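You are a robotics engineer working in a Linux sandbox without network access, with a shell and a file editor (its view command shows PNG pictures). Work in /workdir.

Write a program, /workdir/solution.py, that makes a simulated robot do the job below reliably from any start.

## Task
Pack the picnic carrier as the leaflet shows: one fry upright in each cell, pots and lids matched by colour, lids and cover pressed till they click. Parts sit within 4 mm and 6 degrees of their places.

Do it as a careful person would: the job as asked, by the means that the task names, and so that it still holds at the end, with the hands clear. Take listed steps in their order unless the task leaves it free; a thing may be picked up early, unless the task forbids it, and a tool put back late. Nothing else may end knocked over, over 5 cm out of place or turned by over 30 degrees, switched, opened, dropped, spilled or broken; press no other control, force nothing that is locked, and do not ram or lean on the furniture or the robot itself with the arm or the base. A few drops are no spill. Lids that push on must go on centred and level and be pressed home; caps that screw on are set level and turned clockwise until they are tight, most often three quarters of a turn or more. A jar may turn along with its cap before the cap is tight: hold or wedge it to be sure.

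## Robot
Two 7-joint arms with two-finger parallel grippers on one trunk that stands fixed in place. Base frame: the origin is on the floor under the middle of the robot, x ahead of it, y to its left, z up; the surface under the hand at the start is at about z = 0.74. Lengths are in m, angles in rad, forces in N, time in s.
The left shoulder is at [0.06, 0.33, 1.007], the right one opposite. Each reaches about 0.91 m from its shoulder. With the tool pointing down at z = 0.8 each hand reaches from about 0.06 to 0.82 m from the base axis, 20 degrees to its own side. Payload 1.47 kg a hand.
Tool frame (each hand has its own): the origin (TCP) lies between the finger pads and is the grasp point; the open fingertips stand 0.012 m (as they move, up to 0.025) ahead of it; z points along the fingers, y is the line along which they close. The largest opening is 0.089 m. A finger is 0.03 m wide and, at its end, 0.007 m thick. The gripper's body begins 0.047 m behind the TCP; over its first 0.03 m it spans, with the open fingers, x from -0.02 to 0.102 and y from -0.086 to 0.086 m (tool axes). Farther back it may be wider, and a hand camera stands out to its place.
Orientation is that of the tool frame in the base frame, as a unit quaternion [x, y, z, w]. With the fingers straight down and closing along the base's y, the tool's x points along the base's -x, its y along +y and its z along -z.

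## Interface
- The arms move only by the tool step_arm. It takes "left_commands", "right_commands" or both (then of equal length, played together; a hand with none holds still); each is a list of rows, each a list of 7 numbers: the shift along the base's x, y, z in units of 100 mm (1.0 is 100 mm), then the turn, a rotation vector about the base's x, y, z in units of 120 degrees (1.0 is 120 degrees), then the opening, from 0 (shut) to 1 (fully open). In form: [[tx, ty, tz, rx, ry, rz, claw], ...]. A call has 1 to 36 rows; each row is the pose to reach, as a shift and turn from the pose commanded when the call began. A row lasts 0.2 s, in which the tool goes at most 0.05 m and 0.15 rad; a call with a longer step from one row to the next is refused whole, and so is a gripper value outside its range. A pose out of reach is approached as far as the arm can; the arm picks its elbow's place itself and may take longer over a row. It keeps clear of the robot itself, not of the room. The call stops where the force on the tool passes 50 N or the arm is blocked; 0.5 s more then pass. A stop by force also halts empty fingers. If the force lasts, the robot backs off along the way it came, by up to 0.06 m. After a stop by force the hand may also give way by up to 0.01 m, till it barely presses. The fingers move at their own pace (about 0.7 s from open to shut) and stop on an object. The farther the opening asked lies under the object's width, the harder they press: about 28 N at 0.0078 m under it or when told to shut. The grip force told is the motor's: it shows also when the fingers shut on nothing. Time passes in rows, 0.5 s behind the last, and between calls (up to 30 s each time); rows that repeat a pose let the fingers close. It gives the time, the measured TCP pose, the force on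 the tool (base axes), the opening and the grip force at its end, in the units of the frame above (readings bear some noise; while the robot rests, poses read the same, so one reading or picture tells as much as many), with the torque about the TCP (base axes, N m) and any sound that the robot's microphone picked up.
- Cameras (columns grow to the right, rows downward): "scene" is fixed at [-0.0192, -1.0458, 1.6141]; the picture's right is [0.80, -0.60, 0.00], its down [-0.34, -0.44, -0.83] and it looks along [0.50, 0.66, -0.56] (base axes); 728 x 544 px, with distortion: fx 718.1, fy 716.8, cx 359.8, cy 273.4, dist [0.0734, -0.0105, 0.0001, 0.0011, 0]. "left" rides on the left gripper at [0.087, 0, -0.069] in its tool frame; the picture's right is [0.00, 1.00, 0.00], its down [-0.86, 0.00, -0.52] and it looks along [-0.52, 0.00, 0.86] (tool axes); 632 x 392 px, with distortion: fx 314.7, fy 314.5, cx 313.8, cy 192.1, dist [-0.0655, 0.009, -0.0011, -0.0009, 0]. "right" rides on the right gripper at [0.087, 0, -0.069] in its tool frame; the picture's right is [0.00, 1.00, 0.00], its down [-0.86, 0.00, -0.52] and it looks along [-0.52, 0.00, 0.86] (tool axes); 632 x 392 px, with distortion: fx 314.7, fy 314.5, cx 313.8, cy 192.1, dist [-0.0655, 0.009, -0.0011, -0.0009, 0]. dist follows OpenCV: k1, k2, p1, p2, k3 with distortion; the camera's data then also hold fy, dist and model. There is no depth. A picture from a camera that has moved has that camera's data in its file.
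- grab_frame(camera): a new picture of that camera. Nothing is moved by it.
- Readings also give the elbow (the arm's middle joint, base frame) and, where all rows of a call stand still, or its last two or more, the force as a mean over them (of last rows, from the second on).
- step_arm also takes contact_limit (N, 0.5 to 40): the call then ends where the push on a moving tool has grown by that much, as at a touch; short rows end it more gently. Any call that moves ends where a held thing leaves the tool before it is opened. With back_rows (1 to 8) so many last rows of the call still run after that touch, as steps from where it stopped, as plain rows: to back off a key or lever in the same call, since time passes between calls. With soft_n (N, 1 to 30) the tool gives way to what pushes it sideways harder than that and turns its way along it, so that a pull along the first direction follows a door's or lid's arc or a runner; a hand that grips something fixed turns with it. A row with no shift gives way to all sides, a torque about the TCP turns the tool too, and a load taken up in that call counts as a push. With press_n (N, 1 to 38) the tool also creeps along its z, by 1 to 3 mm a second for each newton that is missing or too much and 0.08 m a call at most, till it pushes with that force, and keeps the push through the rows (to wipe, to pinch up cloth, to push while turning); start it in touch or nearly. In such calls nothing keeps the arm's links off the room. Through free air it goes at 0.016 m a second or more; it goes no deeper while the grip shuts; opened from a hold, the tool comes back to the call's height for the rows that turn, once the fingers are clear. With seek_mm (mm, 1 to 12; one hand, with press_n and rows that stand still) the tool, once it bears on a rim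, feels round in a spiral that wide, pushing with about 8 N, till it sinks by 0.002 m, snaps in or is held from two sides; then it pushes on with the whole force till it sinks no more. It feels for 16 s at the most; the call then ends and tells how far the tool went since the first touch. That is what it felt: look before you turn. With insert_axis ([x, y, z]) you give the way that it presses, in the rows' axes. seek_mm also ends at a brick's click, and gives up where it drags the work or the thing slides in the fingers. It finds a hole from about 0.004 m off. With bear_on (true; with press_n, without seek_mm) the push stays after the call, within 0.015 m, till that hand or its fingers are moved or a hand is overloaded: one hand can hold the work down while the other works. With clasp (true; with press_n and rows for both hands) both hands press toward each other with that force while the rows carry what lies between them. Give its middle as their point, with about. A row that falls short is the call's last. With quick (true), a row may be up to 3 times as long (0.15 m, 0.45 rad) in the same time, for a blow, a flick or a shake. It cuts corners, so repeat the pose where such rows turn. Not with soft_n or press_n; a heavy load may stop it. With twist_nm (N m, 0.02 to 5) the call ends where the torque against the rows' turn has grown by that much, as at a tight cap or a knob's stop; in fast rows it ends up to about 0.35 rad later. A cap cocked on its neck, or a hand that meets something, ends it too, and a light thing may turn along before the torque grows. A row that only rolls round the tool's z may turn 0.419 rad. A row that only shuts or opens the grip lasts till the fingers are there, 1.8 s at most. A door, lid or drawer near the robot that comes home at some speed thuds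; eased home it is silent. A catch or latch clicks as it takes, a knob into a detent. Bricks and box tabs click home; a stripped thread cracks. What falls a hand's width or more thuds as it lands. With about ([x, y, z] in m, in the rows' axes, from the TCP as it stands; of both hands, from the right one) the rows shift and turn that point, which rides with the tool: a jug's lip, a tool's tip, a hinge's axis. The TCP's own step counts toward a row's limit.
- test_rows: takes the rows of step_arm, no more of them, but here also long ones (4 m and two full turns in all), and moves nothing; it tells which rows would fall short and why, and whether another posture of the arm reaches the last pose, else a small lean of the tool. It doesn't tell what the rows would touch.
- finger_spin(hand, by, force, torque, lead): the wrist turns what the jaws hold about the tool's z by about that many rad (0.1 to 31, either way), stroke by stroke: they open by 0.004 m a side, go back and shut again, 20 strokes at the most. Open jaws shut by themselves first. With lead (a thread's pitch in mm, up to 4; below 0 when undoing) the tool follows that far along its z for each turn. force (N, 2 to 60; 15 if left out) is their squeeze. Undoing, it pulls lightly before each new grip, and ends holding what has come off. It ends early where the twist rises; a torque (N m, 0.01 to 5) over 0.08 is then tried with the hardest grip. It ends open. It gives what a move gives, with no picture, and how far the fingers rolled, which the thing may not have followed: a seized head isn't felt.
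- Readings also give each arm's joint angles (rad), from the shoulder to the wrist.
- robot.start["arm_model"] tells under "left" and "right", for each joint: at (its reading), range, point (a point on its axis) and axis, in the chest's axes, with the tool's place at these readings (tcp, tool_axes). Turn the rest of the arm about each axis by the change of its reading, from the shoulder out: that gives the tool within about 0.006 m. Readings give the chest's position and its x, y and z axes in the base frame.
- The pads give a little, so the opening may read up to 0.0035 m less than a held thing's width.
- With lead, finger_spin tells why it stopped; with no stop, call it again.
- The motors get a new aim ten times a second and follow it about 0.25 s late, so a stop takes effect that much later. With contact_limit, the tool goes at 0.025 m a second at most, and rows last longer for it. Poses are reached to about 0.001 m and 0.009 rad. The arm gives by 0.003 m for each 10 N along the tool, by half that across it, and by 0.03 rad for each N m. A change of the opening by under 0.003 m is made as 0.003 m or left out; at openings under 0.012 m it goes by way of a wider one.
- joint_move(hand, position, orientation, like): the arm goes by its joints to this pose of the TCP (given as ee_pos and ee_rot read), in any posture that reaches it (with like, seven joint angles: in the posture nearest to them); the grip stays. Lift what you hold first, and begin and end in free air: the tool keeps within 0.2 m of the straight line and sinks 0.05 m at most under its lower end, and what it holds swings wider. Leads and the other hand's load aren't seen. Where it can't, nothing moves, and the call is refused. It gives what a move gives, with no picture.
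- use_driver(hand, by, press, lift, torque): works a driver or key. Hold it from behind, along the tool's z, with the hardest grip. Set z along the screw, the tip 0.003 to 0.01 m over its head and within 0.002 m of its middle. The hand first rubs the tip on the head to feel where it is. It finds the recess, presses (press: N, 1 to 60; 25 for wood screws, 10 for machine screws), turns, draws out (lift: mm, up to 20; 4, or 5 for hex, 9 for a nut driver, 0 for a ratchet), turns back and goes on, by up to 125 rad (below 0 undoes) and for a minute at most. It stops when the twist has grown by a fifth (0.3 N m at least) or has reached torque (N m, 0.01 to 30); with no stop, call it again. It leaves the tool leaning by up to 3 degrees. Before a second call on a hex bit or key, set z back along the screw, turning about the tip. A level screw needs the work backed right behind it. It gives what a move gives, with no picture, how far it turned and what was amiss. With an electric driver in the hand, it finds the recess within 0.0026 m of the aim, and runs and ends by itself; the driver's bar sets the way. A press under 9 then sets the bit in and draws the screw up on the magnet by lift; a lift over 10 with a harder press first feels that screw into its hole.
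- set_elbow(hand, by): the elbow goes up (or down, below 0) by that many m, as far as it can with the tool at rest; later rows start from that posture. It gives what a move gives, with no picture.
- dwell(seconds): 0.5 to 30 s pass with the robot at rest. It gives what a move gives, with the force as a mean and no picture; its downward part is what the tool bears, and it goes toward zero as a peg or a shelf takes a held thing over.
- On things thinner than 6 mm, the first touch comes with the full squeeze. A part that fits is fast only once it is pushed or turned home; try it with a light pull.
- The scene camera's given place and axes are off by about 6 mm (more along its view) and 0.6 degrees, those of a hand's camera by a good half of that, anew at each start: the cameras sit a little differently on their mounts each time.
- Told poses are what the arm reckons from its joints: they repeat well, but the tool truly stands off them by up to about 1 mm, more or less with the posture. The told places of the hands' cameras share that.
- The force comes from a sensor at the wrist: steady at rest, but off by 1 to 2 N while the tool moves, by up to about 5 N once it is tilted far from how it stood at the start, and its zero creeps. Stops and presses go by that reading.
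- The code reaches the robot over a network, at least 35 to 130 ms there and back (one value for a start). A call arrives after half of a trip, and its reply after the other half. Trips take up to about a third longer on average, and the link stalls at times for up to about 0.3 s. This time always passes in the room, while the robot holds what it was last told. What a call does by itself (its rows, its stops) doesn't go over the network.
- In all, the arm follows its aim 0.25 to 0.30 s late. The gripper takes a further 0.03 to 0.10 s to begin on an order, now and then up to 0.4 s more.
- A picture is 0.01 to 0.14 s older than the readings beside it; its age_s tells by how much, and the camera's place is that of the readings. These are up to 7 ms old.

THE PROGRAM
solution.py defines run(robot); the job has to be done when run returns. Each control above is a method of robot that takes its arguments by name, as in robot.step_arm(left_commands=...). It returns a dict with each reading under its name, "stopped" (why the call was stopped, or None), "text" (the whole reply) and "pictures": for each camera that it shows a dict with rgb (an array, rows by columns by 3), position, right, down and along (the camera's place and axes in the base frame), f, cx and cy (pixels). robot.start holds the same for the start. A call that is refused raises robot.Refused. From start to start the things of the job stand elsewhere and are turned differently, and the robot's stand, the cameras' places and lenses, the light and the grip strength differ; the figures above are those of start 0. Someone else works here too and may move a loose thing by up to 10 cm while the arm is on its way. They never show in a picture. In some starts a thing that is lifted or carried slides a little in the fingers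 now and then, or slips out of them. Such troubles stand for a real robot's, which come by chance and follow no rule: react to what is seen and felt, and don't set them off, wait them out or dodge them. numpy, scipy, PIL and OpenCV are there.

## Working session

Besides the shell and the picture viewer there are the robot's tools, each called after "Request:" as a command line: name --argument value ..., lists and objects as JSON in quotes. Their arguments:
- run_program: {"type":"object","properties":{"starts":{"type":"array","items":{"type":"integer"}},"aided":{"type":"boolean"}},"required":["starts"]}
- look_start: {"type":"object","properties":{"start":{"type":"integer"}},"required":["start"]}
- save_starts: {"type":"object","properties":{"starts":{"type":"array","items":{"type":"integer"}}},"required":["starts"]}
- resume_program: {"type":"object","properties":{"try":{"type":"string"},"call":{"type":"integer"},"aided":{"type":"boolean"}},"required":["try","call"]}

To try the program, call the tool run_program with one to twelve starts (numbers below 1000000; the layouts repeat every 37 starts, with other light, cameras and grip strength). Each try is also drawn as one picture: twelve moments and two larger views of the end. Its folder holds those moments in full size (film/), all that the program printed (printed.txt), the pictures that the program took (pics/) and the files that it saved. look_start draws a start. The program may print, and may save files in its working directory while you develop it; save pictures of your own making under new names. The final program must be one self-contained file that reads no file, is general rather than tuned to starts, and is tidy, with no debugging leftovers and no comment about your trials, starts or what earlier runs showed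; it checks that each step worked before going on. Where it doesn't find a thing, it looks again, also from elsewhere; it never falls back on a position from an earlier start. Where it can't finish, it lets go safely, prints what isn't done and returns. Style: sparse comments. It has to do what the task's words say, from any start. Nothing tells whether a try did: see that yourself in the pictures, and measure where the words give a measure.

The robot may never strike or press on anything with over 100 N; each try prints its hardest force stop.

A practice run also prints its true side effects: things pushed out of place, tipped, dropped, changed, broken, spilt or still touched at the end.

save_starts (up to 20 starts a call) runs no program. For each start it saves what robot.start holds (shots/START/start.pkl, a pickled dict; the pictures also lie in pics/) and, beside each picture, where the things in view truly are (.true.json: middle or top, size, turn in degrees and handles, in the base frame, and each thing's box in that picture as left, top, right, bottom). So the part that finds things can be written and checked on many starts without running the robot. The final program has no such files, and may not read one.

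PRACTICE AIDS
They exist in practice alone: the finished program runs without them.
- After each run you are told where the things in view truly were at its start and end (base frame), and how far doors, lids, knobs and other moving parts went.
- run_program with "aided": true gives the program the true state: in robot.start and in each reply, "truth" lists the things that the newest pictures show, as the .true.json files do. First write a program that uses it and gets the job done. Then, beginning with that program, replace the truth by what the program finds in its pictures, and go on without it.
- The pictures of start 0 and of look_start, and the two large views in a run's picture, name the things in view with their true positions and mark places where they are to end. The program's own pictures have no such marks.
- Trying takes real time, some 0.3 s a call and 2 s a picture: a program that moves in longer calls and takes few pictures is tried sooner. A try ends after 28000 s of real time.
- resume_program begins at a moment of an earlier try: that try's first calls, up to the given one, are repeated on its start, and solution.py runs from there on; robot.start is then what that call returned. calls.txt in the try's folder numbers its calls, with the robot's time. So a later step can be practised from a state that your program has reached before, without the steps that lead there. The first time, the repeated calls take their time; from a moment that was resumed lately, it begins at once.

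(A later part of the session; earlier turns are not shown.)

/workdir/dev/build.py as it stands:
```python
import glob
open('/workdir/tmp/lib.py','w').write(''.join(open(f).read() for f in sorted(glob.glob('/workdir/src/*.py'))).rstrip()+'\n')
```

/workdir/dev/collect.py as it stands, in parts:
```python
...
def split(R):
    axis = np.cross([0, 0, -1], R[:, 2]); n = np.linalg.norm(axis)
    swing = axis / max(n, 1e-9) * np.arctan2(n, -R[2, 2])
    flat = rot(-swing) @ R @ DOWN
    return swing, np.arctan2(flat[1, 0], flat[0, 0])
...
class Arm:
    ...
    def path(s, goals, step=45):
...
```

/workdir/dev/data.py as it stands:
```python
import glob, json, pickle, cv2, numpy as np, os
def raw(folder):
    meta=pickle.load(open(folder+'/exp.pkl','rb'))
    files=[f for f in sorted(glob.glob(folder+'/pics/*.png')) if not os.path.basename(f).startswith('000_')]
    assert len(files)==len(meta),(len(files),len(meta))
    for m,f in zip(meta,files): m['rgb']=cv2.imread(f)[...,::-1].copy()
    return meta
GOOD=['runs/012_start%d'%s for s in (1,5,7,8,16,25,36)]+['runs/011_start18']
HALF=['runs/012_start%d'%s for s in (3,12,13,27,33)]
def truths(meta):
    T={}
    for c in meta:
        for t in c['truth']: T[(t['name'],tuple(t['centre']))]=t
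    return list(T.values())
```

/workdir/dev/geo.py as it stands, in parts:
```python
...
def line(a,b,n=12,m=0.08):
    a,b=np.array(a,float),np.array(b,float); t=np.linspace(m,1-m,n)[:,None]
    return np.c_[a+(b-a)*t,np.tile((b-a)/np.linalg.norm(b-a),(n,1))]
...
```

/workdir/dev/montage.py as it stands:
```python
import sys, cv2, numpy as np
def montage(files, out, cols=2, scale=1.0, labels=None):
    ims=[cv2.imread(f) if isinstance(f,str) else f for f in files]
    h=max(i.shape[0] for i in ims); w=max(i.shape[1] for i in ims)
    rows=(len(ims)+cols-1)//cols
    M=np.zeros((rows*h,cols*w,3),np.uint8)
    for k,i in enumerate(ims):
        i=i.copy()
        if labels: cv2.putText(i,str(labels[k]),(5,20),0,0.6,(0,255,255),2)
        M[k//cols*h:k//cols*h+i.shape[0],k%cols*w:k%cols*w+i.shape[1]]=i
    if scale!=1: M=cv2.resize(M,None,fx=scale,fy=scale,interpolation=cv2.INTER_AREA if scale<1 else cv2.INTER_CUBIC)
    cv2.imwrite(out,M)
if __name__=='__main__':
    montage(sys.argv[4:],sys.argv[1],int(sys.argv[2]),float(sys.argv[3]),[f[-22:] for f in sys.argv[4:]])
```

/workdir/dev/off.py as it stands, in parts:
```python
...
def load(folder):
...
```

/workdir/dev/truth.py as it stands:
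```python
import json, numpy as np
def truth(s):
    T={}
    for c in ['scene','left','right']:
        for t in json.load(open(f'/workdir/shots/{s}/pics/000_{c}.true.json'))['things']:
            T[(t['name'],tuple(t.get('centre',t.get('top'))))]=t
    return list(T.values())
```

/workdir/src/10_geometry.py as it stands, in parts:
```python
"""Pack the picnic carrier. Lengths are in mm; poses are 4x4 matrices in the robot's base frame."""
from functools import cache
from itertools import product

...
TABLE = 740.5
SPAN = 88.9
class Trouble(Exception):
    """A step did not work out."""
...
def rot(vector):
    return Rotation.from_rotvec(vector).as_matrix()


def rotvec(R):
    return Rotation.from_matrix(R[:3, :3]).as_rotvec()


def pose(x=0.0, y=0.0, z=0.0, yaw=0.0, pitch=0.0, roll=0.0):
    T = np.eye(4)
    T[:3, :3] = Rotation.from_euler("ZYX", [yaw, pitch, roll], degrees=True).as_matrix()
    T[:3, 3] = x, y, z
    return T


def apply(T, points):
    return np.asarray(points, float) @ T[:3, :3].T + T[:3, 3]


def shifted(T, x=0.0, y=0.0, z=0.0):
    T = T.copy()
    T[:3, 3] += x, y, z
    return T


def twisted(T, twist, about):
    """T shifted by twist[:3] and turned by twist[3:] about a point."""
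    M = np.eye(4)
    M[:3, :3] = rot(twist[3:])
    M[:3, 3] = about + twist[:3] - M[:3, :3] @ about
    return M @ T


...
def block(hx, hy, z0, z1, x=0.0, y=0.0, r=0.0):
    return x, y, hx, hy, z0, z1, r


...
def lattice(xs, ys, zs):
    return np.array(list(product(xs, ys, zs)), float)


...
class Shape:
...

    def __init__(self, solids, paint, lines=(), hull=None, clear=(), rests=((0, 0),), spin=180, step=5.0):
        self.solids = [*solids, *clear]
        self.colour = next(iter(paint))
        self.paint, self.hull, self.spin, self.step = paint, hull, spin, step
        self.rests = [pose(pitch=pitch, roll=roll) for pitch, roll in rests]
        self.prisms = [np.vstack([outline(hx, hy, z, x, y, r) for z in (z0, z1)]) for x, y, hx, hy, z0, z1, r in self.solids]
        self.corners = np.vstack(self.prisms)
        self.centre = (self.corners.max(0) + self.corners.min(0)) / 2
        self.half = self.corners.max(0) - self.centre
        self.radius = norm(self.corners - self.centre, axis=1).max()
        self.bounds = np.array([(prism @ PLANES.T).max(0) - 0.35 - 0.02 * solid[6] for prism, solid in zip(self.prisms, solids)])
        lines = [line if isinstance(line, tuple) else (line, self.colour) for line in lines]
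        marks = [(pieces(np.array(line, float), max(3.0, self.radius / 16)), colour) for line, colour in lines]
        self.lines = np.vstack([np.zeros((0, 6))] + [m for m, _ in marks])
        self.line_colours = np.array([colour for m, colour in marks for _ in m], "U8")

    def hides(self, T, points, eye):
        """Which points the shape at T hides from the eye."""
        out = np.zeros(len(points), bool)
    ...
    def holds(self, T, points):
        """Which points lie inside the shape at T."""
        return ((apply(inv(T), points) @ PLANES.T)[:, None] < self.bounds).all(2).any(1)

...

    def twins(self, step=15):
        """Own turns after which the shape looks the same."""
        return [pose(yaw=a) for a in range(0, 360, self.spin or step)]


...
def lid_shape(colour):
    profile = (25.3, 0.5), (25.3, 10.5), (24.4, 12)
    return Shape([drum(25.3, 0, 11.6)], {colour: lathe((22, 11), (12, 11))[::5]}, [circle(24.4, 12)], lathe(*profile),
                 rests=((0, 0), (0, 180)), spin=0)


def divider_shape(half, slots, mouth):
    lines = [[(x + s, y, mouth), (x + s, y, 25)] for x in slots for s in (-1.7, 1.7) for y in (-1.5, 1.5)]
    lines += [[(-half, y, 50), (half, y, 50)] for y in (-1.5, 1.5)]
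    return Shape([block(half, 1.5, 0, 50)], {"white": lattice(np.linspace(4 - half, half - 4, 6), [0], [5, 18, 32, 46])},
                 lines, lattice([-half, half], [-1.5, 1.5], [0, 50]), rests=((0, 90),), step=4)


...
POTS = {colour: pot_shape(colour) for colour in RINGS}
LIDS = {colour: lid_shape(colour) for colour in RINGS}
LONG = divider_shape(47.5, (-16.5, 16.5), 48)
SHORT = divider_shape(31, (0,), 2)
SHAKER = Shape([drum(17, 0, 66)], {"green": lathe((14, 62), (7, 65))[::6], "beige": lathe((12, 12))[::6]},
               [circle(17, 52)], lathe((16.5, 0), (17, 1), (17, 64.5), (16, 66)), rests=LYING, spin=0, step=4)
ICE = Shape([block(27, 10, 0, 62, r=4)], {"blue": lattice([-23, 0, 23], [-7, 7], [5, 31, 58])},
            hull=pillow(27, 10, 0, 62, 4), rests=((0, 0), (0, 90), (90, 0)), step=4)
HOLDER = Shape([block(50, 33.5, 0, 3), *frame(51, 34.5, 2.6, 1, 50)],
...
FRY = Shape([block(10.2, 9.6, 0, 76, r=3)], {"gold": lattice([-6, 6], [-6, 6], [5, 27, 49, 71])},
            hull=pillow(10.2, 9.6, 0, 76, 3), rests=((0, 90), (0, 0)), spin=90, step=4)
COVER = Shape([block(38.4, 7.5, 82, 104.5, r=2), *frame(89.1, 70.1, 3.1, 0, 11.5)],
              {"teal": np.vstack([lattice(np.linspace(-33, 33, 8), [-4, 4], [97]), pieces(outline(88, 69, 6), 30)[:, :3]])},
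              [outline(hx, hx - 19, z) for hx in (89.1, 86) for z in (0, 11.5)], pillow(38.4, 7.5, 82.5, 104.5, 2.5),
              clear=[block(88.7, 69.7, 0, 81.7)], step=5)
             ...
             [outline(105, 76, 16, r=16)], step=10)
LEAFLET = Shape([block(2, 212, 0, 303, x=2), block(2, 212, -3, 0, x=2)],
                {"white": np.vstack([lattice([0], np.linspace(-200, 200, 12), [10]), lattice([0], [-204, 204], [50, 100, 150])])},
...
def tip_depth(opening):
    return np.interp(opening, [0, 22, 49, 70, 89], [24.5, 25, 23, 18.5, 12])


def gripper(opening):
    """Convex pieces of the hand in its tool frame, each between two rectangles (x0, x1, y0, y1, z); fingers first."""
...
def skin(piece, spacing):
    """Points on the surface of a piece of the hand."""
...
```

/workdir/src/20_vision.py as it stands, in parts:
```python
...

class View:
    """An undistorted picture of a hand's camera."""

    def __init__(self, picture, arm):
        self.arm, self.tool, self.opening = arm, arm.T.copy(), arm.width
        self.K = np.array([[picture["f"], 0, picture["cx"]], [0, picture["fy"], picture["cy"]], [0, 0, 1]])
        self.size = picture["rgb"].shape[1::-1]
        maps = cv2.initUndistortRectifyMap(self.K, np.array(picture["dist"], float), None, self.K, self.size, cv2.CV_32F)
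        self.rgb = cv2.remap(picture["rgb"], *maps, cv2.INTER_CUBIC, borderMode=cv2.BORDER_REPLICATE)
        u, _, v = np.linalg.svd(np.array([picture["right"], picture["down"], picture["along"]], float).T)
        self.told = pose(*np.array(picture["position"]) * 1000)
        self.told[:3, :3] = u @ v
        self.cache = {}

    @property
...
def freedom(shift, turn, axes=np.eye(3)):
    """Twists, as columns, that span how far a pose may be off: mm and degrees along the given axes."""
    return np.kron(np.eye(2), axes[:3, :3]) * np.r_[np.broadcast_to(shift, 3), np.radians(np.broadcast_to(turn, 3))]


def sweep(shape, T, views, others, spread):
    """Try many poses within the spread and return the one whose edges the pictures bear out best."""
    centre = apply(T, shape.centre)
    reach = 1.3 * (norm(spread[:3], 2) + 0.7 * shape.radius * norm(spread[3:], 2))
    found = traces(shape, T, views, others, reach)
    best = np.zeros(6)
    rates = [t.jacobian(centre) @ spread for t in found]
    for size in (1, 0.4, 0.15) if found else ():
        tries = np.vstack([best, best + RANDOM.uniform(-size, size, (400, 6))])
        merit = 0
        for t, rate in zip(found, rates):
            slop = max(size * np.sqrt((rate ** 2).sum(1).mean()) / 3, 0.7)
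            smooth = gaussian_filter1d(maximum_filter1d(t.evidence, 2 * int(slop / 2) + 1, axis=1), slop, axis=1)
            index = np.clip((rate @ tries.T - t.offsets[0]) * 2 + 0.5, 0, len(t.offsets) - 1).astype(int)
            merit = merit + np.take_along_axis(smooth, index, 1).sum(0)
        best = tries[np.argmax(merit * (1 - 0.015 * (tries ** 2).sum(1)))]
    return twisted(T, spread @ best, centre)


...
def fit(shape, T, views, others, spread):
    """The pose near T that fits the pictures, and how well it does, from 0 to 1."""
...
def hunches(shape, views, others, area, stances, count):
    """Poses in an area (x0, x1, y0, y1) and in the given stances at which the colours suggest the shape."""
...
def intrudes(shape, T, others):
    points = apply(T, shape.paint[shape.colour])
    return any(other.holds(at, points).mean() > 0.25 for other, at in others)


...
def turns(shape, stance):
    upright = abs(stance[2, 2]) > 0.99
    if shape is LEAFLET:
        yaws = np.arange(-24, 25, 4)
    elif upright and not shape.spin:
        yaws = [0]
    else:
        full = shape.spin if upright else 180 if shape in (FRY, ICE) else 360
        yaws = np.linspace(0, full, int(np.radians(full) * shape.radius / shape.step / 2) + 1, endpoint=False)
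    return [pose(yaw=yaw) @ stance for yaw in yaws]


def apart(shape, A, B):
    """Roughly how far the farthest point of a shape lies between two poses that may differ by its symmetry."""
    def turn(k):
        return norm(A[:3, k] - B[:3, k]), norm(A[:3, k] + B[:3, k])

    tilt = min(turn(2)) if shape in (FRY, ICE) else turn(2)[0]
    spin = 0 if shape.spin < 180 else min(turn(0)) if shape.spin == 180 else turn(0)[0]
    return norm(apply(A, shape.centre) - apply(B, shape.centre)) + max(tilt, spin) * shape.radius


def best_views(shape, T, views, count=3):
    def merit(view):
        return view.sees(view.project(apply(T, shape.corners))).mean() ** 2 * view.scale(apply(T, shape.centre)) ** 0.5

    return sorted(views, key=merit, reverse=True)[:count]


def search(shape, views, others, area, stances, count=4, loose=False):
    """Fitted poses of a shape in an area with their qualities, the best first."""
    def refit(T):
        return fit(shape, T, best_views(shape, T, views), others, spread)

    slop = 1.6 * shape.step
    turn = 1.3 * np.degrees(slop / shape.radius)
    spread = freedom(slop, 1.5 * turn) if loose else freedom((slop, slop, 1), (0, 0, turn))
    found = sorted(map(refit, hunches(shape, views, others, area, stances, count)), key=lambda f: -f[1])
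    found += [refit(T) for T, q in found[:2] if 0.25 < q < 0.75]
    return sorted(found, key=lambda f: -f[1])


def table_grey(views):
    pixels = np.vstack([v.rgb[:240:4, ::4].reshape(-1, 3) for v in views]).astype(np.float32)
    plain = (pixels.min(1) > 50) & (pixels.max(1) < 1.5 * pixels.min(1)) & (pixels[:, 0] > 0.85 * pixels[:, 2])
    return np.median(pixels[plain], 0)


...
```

View /workdir/tmp/m.png

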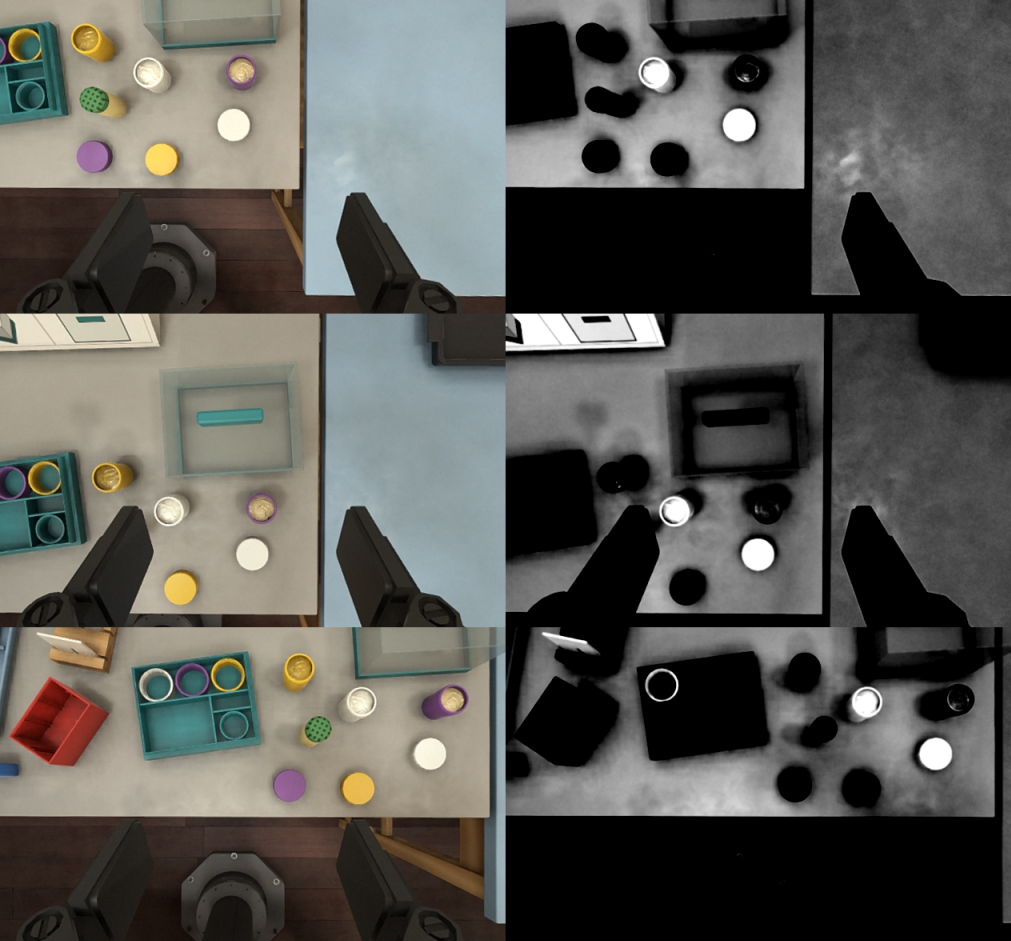

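```bash
cd /workdir && grep -rhoE "(stopped|Stopped|heard|left the tool)[^]]{0,140}" runs/00[5-9]*/printed.txt runs/010*/printed.txt | sed -E 's/[0-9.]+/N/g' | sort | uniq -c | sort -rn | head -20; grep -rhoiE ".{0,100}(in reach|falls? short).{0,200}" runs/*/printed.txt | sort | uniq | head -8; head -5 runs/012_start1/calls.txt; ls runs/012_start1; cat runs/012_start1/pics/$(ls runs/012_start1/pics | grep json | tail -1)
```

```text
      8 stopped in row N (left hand): the force on the tool changed by as much as was asked; the commanded pose now lies on the row's line, as far along as
      7 stopped in row N (right hand): the force on the tool changed by as much as was asked; the commanded pose now lies on the row's line, as far along a
      2 stopped': None, 'text': 'left hand would fall short: row N (row N: the arm is stretched; short by N m and N rad; no clear posture reaches the
      2 stopped in row N (right hand): the held thing left the tool; the commanded pose is now the measured one slack N [N, N, -N, N, N
      1 stopped': None, 'text': 'left hand would fall short: row N (row N: joint N at its end (N is at the shoulder); short by N m and N rad; another
      1 stopped': None, 'text': 'every row is in reach', 'every row is in reach': '', 'truth': [{'name': 'carrier base', 'centre': [N, -N, N
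      1 heard: snap', "stopped in row N (right hand): the force on the tool changed by as much as was asked; the commanded pose now lies on the row's lin
      1 heard: snap'
t hand would fall short': 'row 2 (row 2: the arm is stretched; short by 0.084 m and 0.0 rad; no clear posture reaches the last pose from here; it does with the tool turned by [0.0, -0.524, 0.0] rad about the base axes)', 't
{'stopped': None, 'text': 'every row is in reach', 'every row is in reach': '', 'truth': [{'name': 'carrier base', 'centre': [0.698, -0.093, 0.754], 'size': [0.182, 0.144, 0.028], 'yaw': -85.0, 'tilt': 0, 'foot_top_z': [0.74, 0.768]}, {'name': 'mayonnaise pot', 'centre': [
{'stopped': None, 'text': 'left hand would fall short: row 1 (row 1: joint 7 at its end (1 is at the shoulder); short by 0.0 m and 0.646 rad; another posture of the arm reaches the last pose)', 'left hand would fall short': 'row 1 (row 1: joint 7 at its
{'stopped': None, 'text': 'left hand would fall short: row 1 (row 1: the arm is stretched; short by 0.291 m and 0.0 rad; no clear posture reaches the last pose from here)', 'left hand would fall short': 'row 1 (row 1: the arm is stretched; short by 0.29
{'stopped': None, 'text': 'left hand would fall short: row 2 (row 2: the arm is stretched; short by 0.084 m and 0.0 rad; no clear posture reaches the last pose from here; it does with the tool turned by [0.0, -0.524, 0.0] rad about the base axes)', 'lef
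1 2.2 s step_arm
2 4.5 s step_arm
3 9.1 s step_arm
4 9.2 s grab_frame
5 11.0 s step_arm
calls.txt
exp.pkl
film
film.png
pics
printed.txt
solution.py
{"position": [0.3931, -0.0632, 0.9867], "right": [-0.1016, 0.9948, -0.0028], "down": [0.8526, 0.0885, 0.515], "along": [0.5126, 0.0499, -0.8572], "f": 314.7, "cx": 313.8, "cy": 192.1, "fy": 314.5, "dist": [-0.0655, 0.009, -0.0011, -0.0009, 0], "model": "radial", "age_s": 0.054}
```

```bash
cd /workdir && python - <<'EOF'
p='src/10_geometry.py'; s=open(p).read()
s=s.replace('''    def __init__(self, solids, paint, lines=(), hull=None, clear=(), rests=((0, 0),), spin=180, step=5.0):''','''    def __init__(self, solids, paint, lines=(), hull=None, clear=(), rests=((0, 0),), spin=180, ends=False, step=5.0):''')
s=s.replace('''        self.paint, self.hull, self.spin, self.step = paint, hull, spin, step
''','''        self.paint, self.hull, self.spin, self.ends, self.step = paint, hull, spin, ends, step
''')
s=s.replace('''        self.line_colours = np.array([colour for m, colour in marks for _ in m], "U8")
''','''        self.line_colours = np.array([colour for m, colour in marks for _ in m], "U8")
        self.twins = [pose(yaw=a) for a in range(0, 360, spin or 15)]
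        self.twins += [twisted(T, np.array([0, 0, 0, np.pi, 0, 0]), self.centre) for T in self.twins if ends]
''')
a=s.index('    def twins(self'); b=s.index('RINGS = ')
s=s[:a]+'''    def chunks(self, T):
        """Convex clouds that make up the shape at T, cut short where it slopes."""
        for prism, solid in zip(self.prisms, self.solids):
            count = 1 + int((solid[5] - solid[4]) / 8 * (0.08 < abs(T[2, 2]) < 0.995))
            low, high = np.split(prism, 2)
            for k in range(count):
                yield apply(T, np.vstack([low + (high - low) * (k + i) / count for i in (0, 1)]))


'''+s[b:]
s=s.replace("rests=((0, 0), (0, 90), (90, 0)), step=4)","rests=((0, 0), (0, 90), (90, 0)), ends=True, step=4)")
s=s.replace("rests=((0, 90), (0, 0)), spin=90, step=4)","rests=((0, 90), (0, 0)), spin=90, ends=True, step=4)")
s=s.replace("[block(2, 212, 0, 303, x=2), block(2, 212, -3, 0, x=2)]","[block(2, 212, -3, 303, x=2)]")
s=s.replace('''    lines += [[(-half, y, 50), (half, y, 50)] for y in (-1.5, 1.5)]
''','''    lines += [[(-half, y, 50), (half, y, 50)] for y in (-1.5, 1.5)]
    lines += 3 * [[(x, -1.5, z), (x, 1.5, z)] for x in (-half, half) for z in (0, 50)]
''')
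s=s.replace('''                 rests=((0, 0), (0, 180)), spin=0)''','''                 rests=((0, 0), (0, 180), (0, 90)), spin=0)''')
open(p,'w').write(s)

p='src/20_vision.py'; s=open(p).read()
s=s.replace('''        self.arm, self.tool, self.opening = arm, arm.T.copy(), arm.width
''','''        self.arm, self.opening = arm, arm.width
''')
s=s.replace('''        u, _, v = np.linalg.svd(np.array([picture["right"], picture["down"], picture["along"]], float).T)
        self.told = pose(*np.array(picture["position"]) * 1000)
        self.told[:3, :3] = u @ v
        self.cache = {}
''','''        self.told = camera_pose(picture)
        self.tool = self.told @ inv(arm.camera)
        self.cache = {}
''')
s=s.replace('''class View:''','''def camera_pose(picture):
    u, _, v = np.linalg.svd(np.array([picture["right"], picture["down"], picture["along"]], float).T)
    T = pose(*np.array(picture["position"]) * 1000)
    T[:3, :3] = u @ v
    return T


class View:''')
s=s.replace('''    points = apply(T, shape.paint[shape.colour])
    return any(other.holds(at, points).mean() > 0.25 for other, at in others)
''','''    points, foot = apply(T, shape.paint[shape.colour]), apply(T, shape.centre)
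    foot[2] = apply(T, shape.corners)[:, 2].min() + 3
    return any(other.holds(at, points).mean() > 0.15 or other.holds(at, foot[None])[0] for other, at in others)
''')
s=s.replace("tilt = min(turn(2)) if shape in (FRY, ICE) else turn(2)[0]","tilt = min(turn(2)) if shape.ends else turn(2)[0]")
s=s.replace("180 if shape in (FRY, ICE) else 360","180 if shape.ends else 360")
s=s.replace('''        best = tries[np.argmax(merit * (1 - 0.015 * (tries ** 2).sum(1)))]
''','''        best = tries[np.argmax(merit * (1 - 0.015 * (tries ** 2).sum(1)))]
''')
a=s.index('def search('); b=s.index('def table_grey')
s=s[:a]+'''def search(shape, views, others, area, stances, loose=False):
    """The pose of a shape in an area that fits the pictures best, and how well it does."""
    def refit(T):
        T, q = fit(shape, T, best_views(shape, T, views), others, spread)
        return T, q * (not intrudes(shape, T, others))

    slop = 1.6 * shape.step
    turn = 1.3 * np.degrees(slop / shape.radius)
    spread = freedom(slop, 1.5 * turn) if loose else freedom((slop, slop, 1), (0, 0, turn * shape.turnable(stances)))
    found = [(None, 0.0)]
    for T in hunches(shape, views, others, area, stances, (12 if shape.colour == "white" else 4) + 2 * len(stances) - 2):
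        found.append(refit(T))
        if found[-1][1] > 0.75 and len(stances) == 1:
            break
    found += [refit(T) for T, q in sorted(found, key=lambda f: -f[1])[:2] if 0.25 < q < 0.75]
    return max(found, key=lambda f: f[1])


'''.replace(" * shape.turnable(stances)","")+s[b:]
open(p,'w').write(s)
EOF
cat > src/30_arm.py <<'EOF'
# ---------------------------------------------------------------- arms

def tool(x, y, z, yaw, lean=0.0):
    """A tool pose with the camera toward yaw, leaning so that the camera rises."""
    return pose(x, y, z, yaw, -lean) @ pose(roll=180)


class Arm:
    def __init__(self, robot, side):
        self.robot, self.side, self.sign = robot, side, 1 if side == "left" else -1
        self.shoulder = np.array([60.0, 330 * self.sign, 1007])
        self.mount, self.grey, self.floor = np.eye(4), None, TABLE
        self.wish, self.load, self.hold = SPAN, None, 0.0
        self.read(robot.start)
        self.camera = inv(self.T) @ camera_pose(robot.start["pictures"][side])

    def read(self, reply):
        def get(key):
            return np.array(reply[f"{self.side}_{key}"], float)

        self.T = pose(*get("ee_pos") * 1000)
        self.T[:3, :3] = Rotation.from_quat(get("ee_rot")).as_matrix()
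        self.width, self.joints = float(get("opening")) * 1000, get("joint angles")
        self.stopped = reply.get("stopped") or ""
        self.sounds = "".join(line for line in reply.get("text", "").splitlines() if line.startswith("heard"))

    def look(self):
        view = View(self.robot.grab_frame(camera=self.side)["pictures"][self.side], self)
        self.T = view.tool
        return view

    def azimuth(self, points):
        return np.arctan2(points[..., 1] - self.shoulder[1], points[..., 0] - self.shoulder[0])

    def slack(self, tools):
        """How much farther the arm could stretch at these tool poses."""
        z = tools[..., :3, 2]
        flange = tools[..., :3, 3] - 246.7 * z - self.shoulder
        along = (flange * z).sum(-1)
        return 648.8 - np.hypot(along, norm(flange - along[..., None] * z, axis=-1) - 76)

    def bearing(self, tools):
        """The camera's bearing from straight outward; the wrist cannot roll through 180 degrees."""
        x, z = tools[..., :3, 0], tools[..., :3, 2]
        level = x[..., :2] + z[..., :2] * (x[..., 2] / (1 - z[..., 2]))[..., None]
        return (np.arctan2(level[..., 1], level[..., 0]) - self.azimuth(tools[..., :3, 3]) + np.pi) % (2 * np.pi) - np.pi

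    def strain(self, tools):
        """How awkward tool poses are; infinite where they are out of reach."""
        slack = np.minimum(self.slack(tools), self.slack(pose(z=45) @ tools) + 4)
        bearing, lean = np.degrees(abs(self.bearing(tools))), np.degrees(np.arccos(np.clip(-tools[:, 2, 2], -1, 1)))
        cost = (lean / 30) ** 2 + (np.maximum(30 - slack, 0) / 15) ** 2 + (np.maximum(bearing - 100, 0) / 35) ** 2
        return np.where((slack > 5) & (slack < 420) & (bearing < 150) & (abs(tools[:, 2, 1]) < 0.45), cost, np.inf)

    def within_reach(self, T, slack=6):
        inward = -np.array([np.cos(self.azimuth(T[:3, 3])), np.sin(self.azimuth(T[:3, 3]))])
        for _ in range(4):
            T = shifted(T, *inward * max(slack - self.slack(T), 0))
        return T

    def coordinates(self, T):
        """Place, swing of the tool from straight down, and unwound yaw."""
        axis, bearing = np.cross((0, 0, -1), T[:3, 2]), self.bearing(T)
        if T is self.T and abs(bearing) > 2.7:
            bearing += 2 * np.pi * round((self.sign * self.joints[6] - bearing) / (2 * np.pi))
        swing = axis[:2] / max(norm(axis), 1e-9) * np.arctan2(norm(axis), -T[2, 2])
        return np.r_[T[:3, 3], swing, bearing + self.azimuth(T[:3, 3])]

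    @staticmethod
    def posed(c):
        T = tool(*c[:3], np.degrees(c[5]))
        T[:3, :3] = rot([c[3], c[4], 0]) @ T[:3, :3]
        return T

    def steps(self, poses, step, turn=0.13):
        """The way through the poses in steps no longer than given."""
        way = [self.coordinates(self.T)]
        for goal in map(self.coordinates, poses):
            change = goal - way[-1]
            count = int(max(norm(change[:3]) / step, (norm(change[3:5]) + abs(change[5])) / turn)) + 1
            way += list(np.linspace(way[-1], goal, count + 1)[1:])
        return [self.posed(c) for c in way[1:]]

    def commands(self, poses):
        rows = [[*(T[:3, 3] - self.T[:3, 3]) / 100, *rotvec(T @ inv(self.T)) / np.radians(120), self.wish / SPAN] for T in poses]
        return {f"{self.side}_commands": [[float(v) for v in row] for row in rows]}

    def can(self, poses):
        """Whether the arm could go through the poses."""
        way = self.steps(poses, 150, 0.5)
        way = [way[i] for i in sorted({int(i) for i in np.linspace(0, len(way) - 1, 36)})]
        try:
            return "short" not in self.robot.test_rows(**self.commands(way))["text"]
        except self.robot.Refused:
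            return False

    def play(self, poses, **options):
        try:
            self.read(self.robot.step_arm(**self.commands(poses), **options))
        except self.robot.Refused as refusal:
            raise Trouble(f"move refused: {refusal}") from None
        if self.load and self.width < 0.45 * self.hold:
            raise Trouble(f"the {self.load.name} left the fingers")

    def go(self, *poses, step=45.0, touch=None):
        """Move through the poses. With touch (N), stop at a push that strong and return True."""
        way, limit = self.steps(poses, step), {"contact_limit": touch} if touch else {}
        way += way[-1:] * 2
        while way:
            count = 22 if len(way) > 24 else 24
            self.play(way[:count], **limit)
            if "left the tool" in self.stopped:
                nearest = np.argmin([norm(T[:3, 3] - self.T[:3, 3]) + 100 * norm(T[:3, :3] - self.T[:3, :3]) for T in way])
                way = self.steps(way[nearest:], step)
                continue
            if self.stopped and touch:
                return True
            if self.stopped or norm(self.T[:3, 3] - way[:count][-1][:3, 3]) > 8:
                raise Trouble(f"the {self.side} arm did not get there: {self.stopped}")
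            way = way[count:]
        return False

    def settle(self, T, step=20.0):
        """Go to a pose and take out what is left of the error."""
        self.go(T, step=step)
        if norm(self.T[:3, 3] - T[:3, 3]) + 50 * norm(rotvec(T @ inv(self.T))) > 0.5:
            self.go(T)

    def grip(self, opening):
        self.wish = min(opening, SPAN)
        self.play([self.T] * 2)

    def aiming(self, point, bearing, lean, distance):
        """A tool pose whose camera looks at a point."""
        T = tool(0, 0, 0, np.degrees(self.azimuth(np.array(point))) + bearing, lean)
        return self.within_reach(shifted(T, *(point - apply(T @ self.camera, [0, 0, distance]))), 25)


EOF
cat > src/40_plan.py <<'EOF'
# ---------------------------------------------------------------- planning

CORNER, CELLS = np.array([100, -850]), (1100, 1700)


def cells_of(points):
    return tuple(np.clip(points[..., k] - CORNER[k] + 0.5, 0, CELLS[k] - 1).astype(np.int32) for k in (0, 1))


def widen(image, margin):
    for k in range(margin):
        image = cv2.dilate(image, cv2.getStructuringElement(cv2.MORPH_RECT if k % 2 else cv2.MORPH_CROSS, (3, 3)))
    return image


class Relief:
    """Heights of what stands on the table, on a 1 mm grid and widened by several margins."""

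    def __init__(self, things, ground):
        height = np.zeros(CELLS, np.float32)
        for chunk in sorted((c for shape, T in things for c in shape.chunks(T)), key=lambda c: c[:, 2].max()):
            hull = cv2.convexHull(np.round((chunk[:, 1::-1] - CORNER[::-1]) * 8).astype(np.int32))
            cv2.fillConvexPoly(height, hull, chunk[:, 2].max(), shift=3)
        self.maps = {0: np.maximum(height, ground)}
        for last, margin in ((0, 2), (2, 5), (5, 12)):
            self.maps[margin] = widen(self.maps[last], margin - last)

    def rise(self, tools, cloud, margin):
        """How far each tool pose would have to rise for a cloud on the tool to clear everything."""
        points = (tools[..., :3, :3] @ cloud.T).swapaxes(-1, -2) + tools[..., None, :3, 3]
        return (self.maps[margin][cells_of(points)] - points[..., 2]).max(-1)


@cache
def hand(opening, spacing=1):
    """Point clouds of the fingers and of the rest of the hand."""
    parts = gripper(opening)
    return (np.vstack([skin(p, spacing * (6 if k % 3 == 2 else 3)) for k, p in enumerate(parts[:6])]),
            np.vstack([skin(p, spacing * 9) for p in parts[6:]]))


Grips = namedtuple("Grips", "width tools costs")
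Stop = namedtuple("Stop", "cost tool opening pose spot")
Plan = namedtuple("Plan", "cost arm width pick place")


def pinches(shape, width, half, z0, z1, at=np.eye(4), cost=0.0, least=4.0):
    """Grips, in a shape's frame, that close along y on the patch |x| < half, z0 < z < z1 of the frame at."""
    patch = lattice(np.linspace(-half, half, int(half) + 1), [0], np.linspace(z0, z1, int(z1 - z0) + 1))
    weight, depth = apply(inv(at), shape.centre), tip_depth(width)
    tools, costs = [], []
    for pitch in range(0, 360, 15):
        R = pose(pitch=pitch)
        x, _, z = (patch @ R[:3, :3]).T
        wx, _, wz = weight @ R[:3, :3]
        for tip, side in product(z.min() + np.array([least, 6, 8, 10, 12.5, 15, 18, 22, 27]), wx + np.arange(-48, 49, 3)):
            inset = np.minimum(tip - z, 15 - abs(x - side))
            if inset.max() >= least - 0.01:
                touched = inset > 0
                lever = np.hypot(x[touched].mean() - wx, 0.3 * (z[touched].mean() - wz))
                tools.append(at @ R @ pose(side, 0, tip - depth))
                costs.append(cost + 14 / inset.max() + 4 / np.sqrt(touched.sum() + 1) + (lever / 22) ** 2 + (tip - z.min()) / 60)
    return Grips(width, np.array(tools), np.array(costs))


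@cache
def grips_of(shape):
    across, along = pose(yaw=90), pose(0, 31, 31, roll=90)
    if shape in POTS.values():
        return [pinches(shape, 43.5, 0, 25, 41)]
    if shape in LIDS.values():
        return [pinches(shape, 50.4, 0, 1, 11)]
    if shape in (LONG, SHORT):
        return [pinches(shape, 2.8, shape.half[0], 0, 50)]
    if shape is SHAKER:
        return [pinches(shape, 34, 0, 2, 65)]
    if shape is FRY:
        return [pinches(shape, 20, 8, 2, 74)]
    if shape is ICE:
        return [pinches(shape, 20.2, 24, 3, 59), pinches(shape, 54, 7, 3, 59, across, 1), pinches(shape, 62, 24, 24, 38, along, 1)]
    if shape is COVER:
        return [pinches(shape, 15.5, 36, 84, 103), pinches(shape, 77, 5, 84, 103, across, 2)]
    walls = [pinches(shape, 5, 47, 5, 50, pose(y=s * 31.8)) for s in (-1, 1)]
    walls += [pinches(shape, 5, 30, 5, 50, pose(x=s * 48.3) @ across, 1) for s in (-1, 1)]
    return [*walls, pinches(shape, 69, 48, 3, 49)]


def pokes(height):
    """Poses of the shut fingers whose lowest edge is 3 mm over a point on the z axis."""
    leans = [(yaw, lean) for yaw in range(0, 360, 30) for lean in (0, 12, 24, 36)]
    tools = [tool(0, 0, height + 3, yaw, lean) @ pose(15 * (lean > 0), 0, -tip_depth(0)) for yaw, lean in leans]
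    return Grips(0.0, np.array(tools), np.array([lean / 12 for _, lean in leans]))


class Stops:
    """The tool poses at which grips meet a shape at one of several spots (pose, cost)."""

    def __init__(self, arm, shape, grips, spots, relief, gaps):
        self.shape, self.width, self.relief, self.gaps = shape, grips.width, relief, gaps
        self.poses = np.array([T @ twin for T, _ in spots for twin in shape.twins])
        self.grip, self.pose = np.nonzero(grips.tools[:, :3, 2] @ self.poses[:, 2, :3].T < -0.48)
        self.tools = self.poses[self.pose] @ grips.tools[self.grip]
        self.costs = arm.strain(self.tools) + np.array([cost for _, cost in spots])[self.pose // len(shape.twins)]
        self.costs += 0.15 * abs(arm.bearing(self.tools) - arm.bearing(arm.T))
        for cloud, margin in zip(hand(round(self.width), 99), (0, 5)):
            fine = np.isfinite(self.costs)
            self.costs[fine] += np.where(relief.rise(self.tools[fine], cloud, margin) > -1.5 - margin, np.inf, 0)
        self.bounds = np.full(len(grips.tools), np.inf)
        np.minimum.at(self.bounds, self.grip, self.costs)

    def crowding(self, T, at, opening):
        fingers, body = hand(round(opening))
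        fingers = np.vstack([fingers, hand(round(self.width), 2)[0]])
        if self.relief.rise(T, fingers, 0) > -1.5 or self.relief.rise(T, body, 5) > -5:
            return np.inf
        if self.shape.hides(at, apply(T, np.vstack(hand(round(opening), 2))), T[:3, 3] + (0, 0, 1e6)).any():
            return np.inf
        return np.dot([self.relief.rise(T, fingers, 2) > -1.5, self.relief.rise(T, fingers, 5) > -1.5,
                       self.relief.rise(T, body, 12) > -12], [2, 0.6, 1.2])

    def best(self, grip):
        best = Stop(np.inf, None, None, None, None)
        for i in sorted(np.nonzero((self.grip == grip) & np.isfinite(self.costs))[0], key=self.costs.__getitem__):
            for k, gap in enumerate(self.gaps):
                if self.costs[i] + k < best.cost:
                    opening, at = float(np.clip(self.width + gap, 13 * (gap > 0), SPAN)), self.poses[self.pose[i]]
                    stop = Stop(self.costs[i] + k + self.crowding(self.tools[i], at, opening), self.tools[i], opening, at,
                                self.pose[i] // len(self.shape.twins))
                    best = min(best, stop, key=lambda s: s.cost)
        return best


WIDE, NARROW = (15, 8), (8, 4)


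def plans(arms, shape, starts, goals, relief):
    """Ways to take a shape at one of the starts to one of the goals, the best first."""
    trials, found = [], []
    for arm, grips in product(arms, grips_of(shape)):
        pick = Stops(arm, shape, grips, starts, relief, WIDE)
        usable = np.isfinite(pick.bounds)
        if usable.any():
            place = Stops(arm, shape, Grips(grips.width, grips.tools[usable], None), goals, relief, NARROW)
            trials += [(grips.costs[g] + pick.bounds[g] + place.bounds[k], grips.costs[g], arm, pick, g, place, k)
                       for k, g in enumerate(np.nonzero(usable)[0]) if np.isfinite(place.bounds[k])]
    for bound, cost, arm, pick, g, place, k in sorted(trials, key=lambda t: t[0])[:1200]:
        if found and bound > min(plan.cost for plan in found):
            break
        last = place.best(k)
        first = pick.best(g) if np.isfinite(last.cost) else last
        if np.isfinite(first.cost):
            found.append(Plan(cost + first.cost + last.cost, arm, pick.width, first, last))
    return sorted(found, key=lambda plan: plan.cost)


def route(arm, goal, relief, cloud, cruise):
    """Poses on an arch over everything between the tool and its goal, with the cloud no lower than cruise midway."""
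    start, end = arm.coordinates(arm.T), arm.coordinates(goal)
    length = norm(end[:2] - start[:2])
    share = np.linspace(0, 1, int(max(length / 20, (abs(end[5] - start[5]) + norm(end[3:5] - start[3:5])) / 0.12)) + 2)
    tools = np.array([arm.posed(start + (end - start) * s) for s in share])
    for _ in range(3):
        low = np.array([apply(T, cloud)[:, 2].min() for T in tools])
        midway = np.where(np.minimum(share, 1 - share) * length > 70, cruise - low, 0)
        need = tools[:, 2, 3] + np.maximum.reduce([relief.rise(tools, cloud, 12) + 12, midway, 0 * low])
        tools[:, 2, 3] = arch(need)
        tools = np.array([arm.within_reach(T, 4) for T in tools])
    return [*tools, goal]


def arch(heights):
    """The lowest concave curve over the heights."""
    out, index = heights.copy(), np.arange(len(heights))
    for i, j in combinations(index, 2):
        out[i:j] = np.maximum(out[i:j], np.interp(index[i:j], (i, j), heights[[i, j]]))
    return out


EOF
sed -i 's/^from itertools import product/from itertools import combinations, product/; s/^from functools import cache/from collections import namedtuple\nfrom functools import cache/' src/10_geometry.py
```

```text
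(no output)
```

```bash
cd /workdir && cat > tmp/t7.py <<'EOF'
import sys; sys.path.insert(0,'dev')
from off import *
from truth import truth
R=[]
for s in range(37):
    T=truth(s); b=[t for t in T if t['name']=='carrier base']; l=[t for t in T if t['name']=='long divider']
    if not b: print(s,'nobase'); continue
    B=pose(*np.array(b[0]['centre'][:2])*1000,TABLE,b[0]['yaw']); h=apply(B,[-30,-27.5,0])
    R.append((round(np.hypot(h[0]-60,h[1]-330)),s,round(np.hypot(l[0]['centre'][0]*1000-60,l[0]['centre'][1]*1000-330)) if l else None,int(b[0]['yaw'])))
print(sorted(R))
EOF
python tmp/t7.py
```

```text
[(542, 16, 638, -83), (559, 26, 654, -99), (567, 1, 538, -98), (567, 5, 602, 19), (571, 34, 643, -16), (583, 13, 671, -16), (586, 8, 610, 12), (596, 27, 640, -90), (597, 22, 661, 2), (602, 20, 697, -94), (607, 25, 638, -33), (622, 19, 644, -90), (635, 10, 696, -98), (635, 17, 661, -178), (635, 36, 769, -82), (648, 6, 698, -9), (653, 9, 708, -130), (663, 35, 633, 36), (669, 2, 658, -92), (682, 32, 723, 3), (687, 24, 727, -105), (687, 33, 714, 53), (691, 11, 604, 97), (691, 15, 651, 177), (695, 30, 670, 151), (698, 31, 636, 38), (700, 14, 703, -112), (703, 29, 675, 80), (707, 0, 686, 90), (712, 23, 714, -90), (725, 7, 800, -85), (740, 21, 613, 93), (761, 4, 717, 79), (767, 28, 752, 4), (777, 12, 739, 167), (779, 3, 634, 92), (821, 18, 745, 161)]
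```

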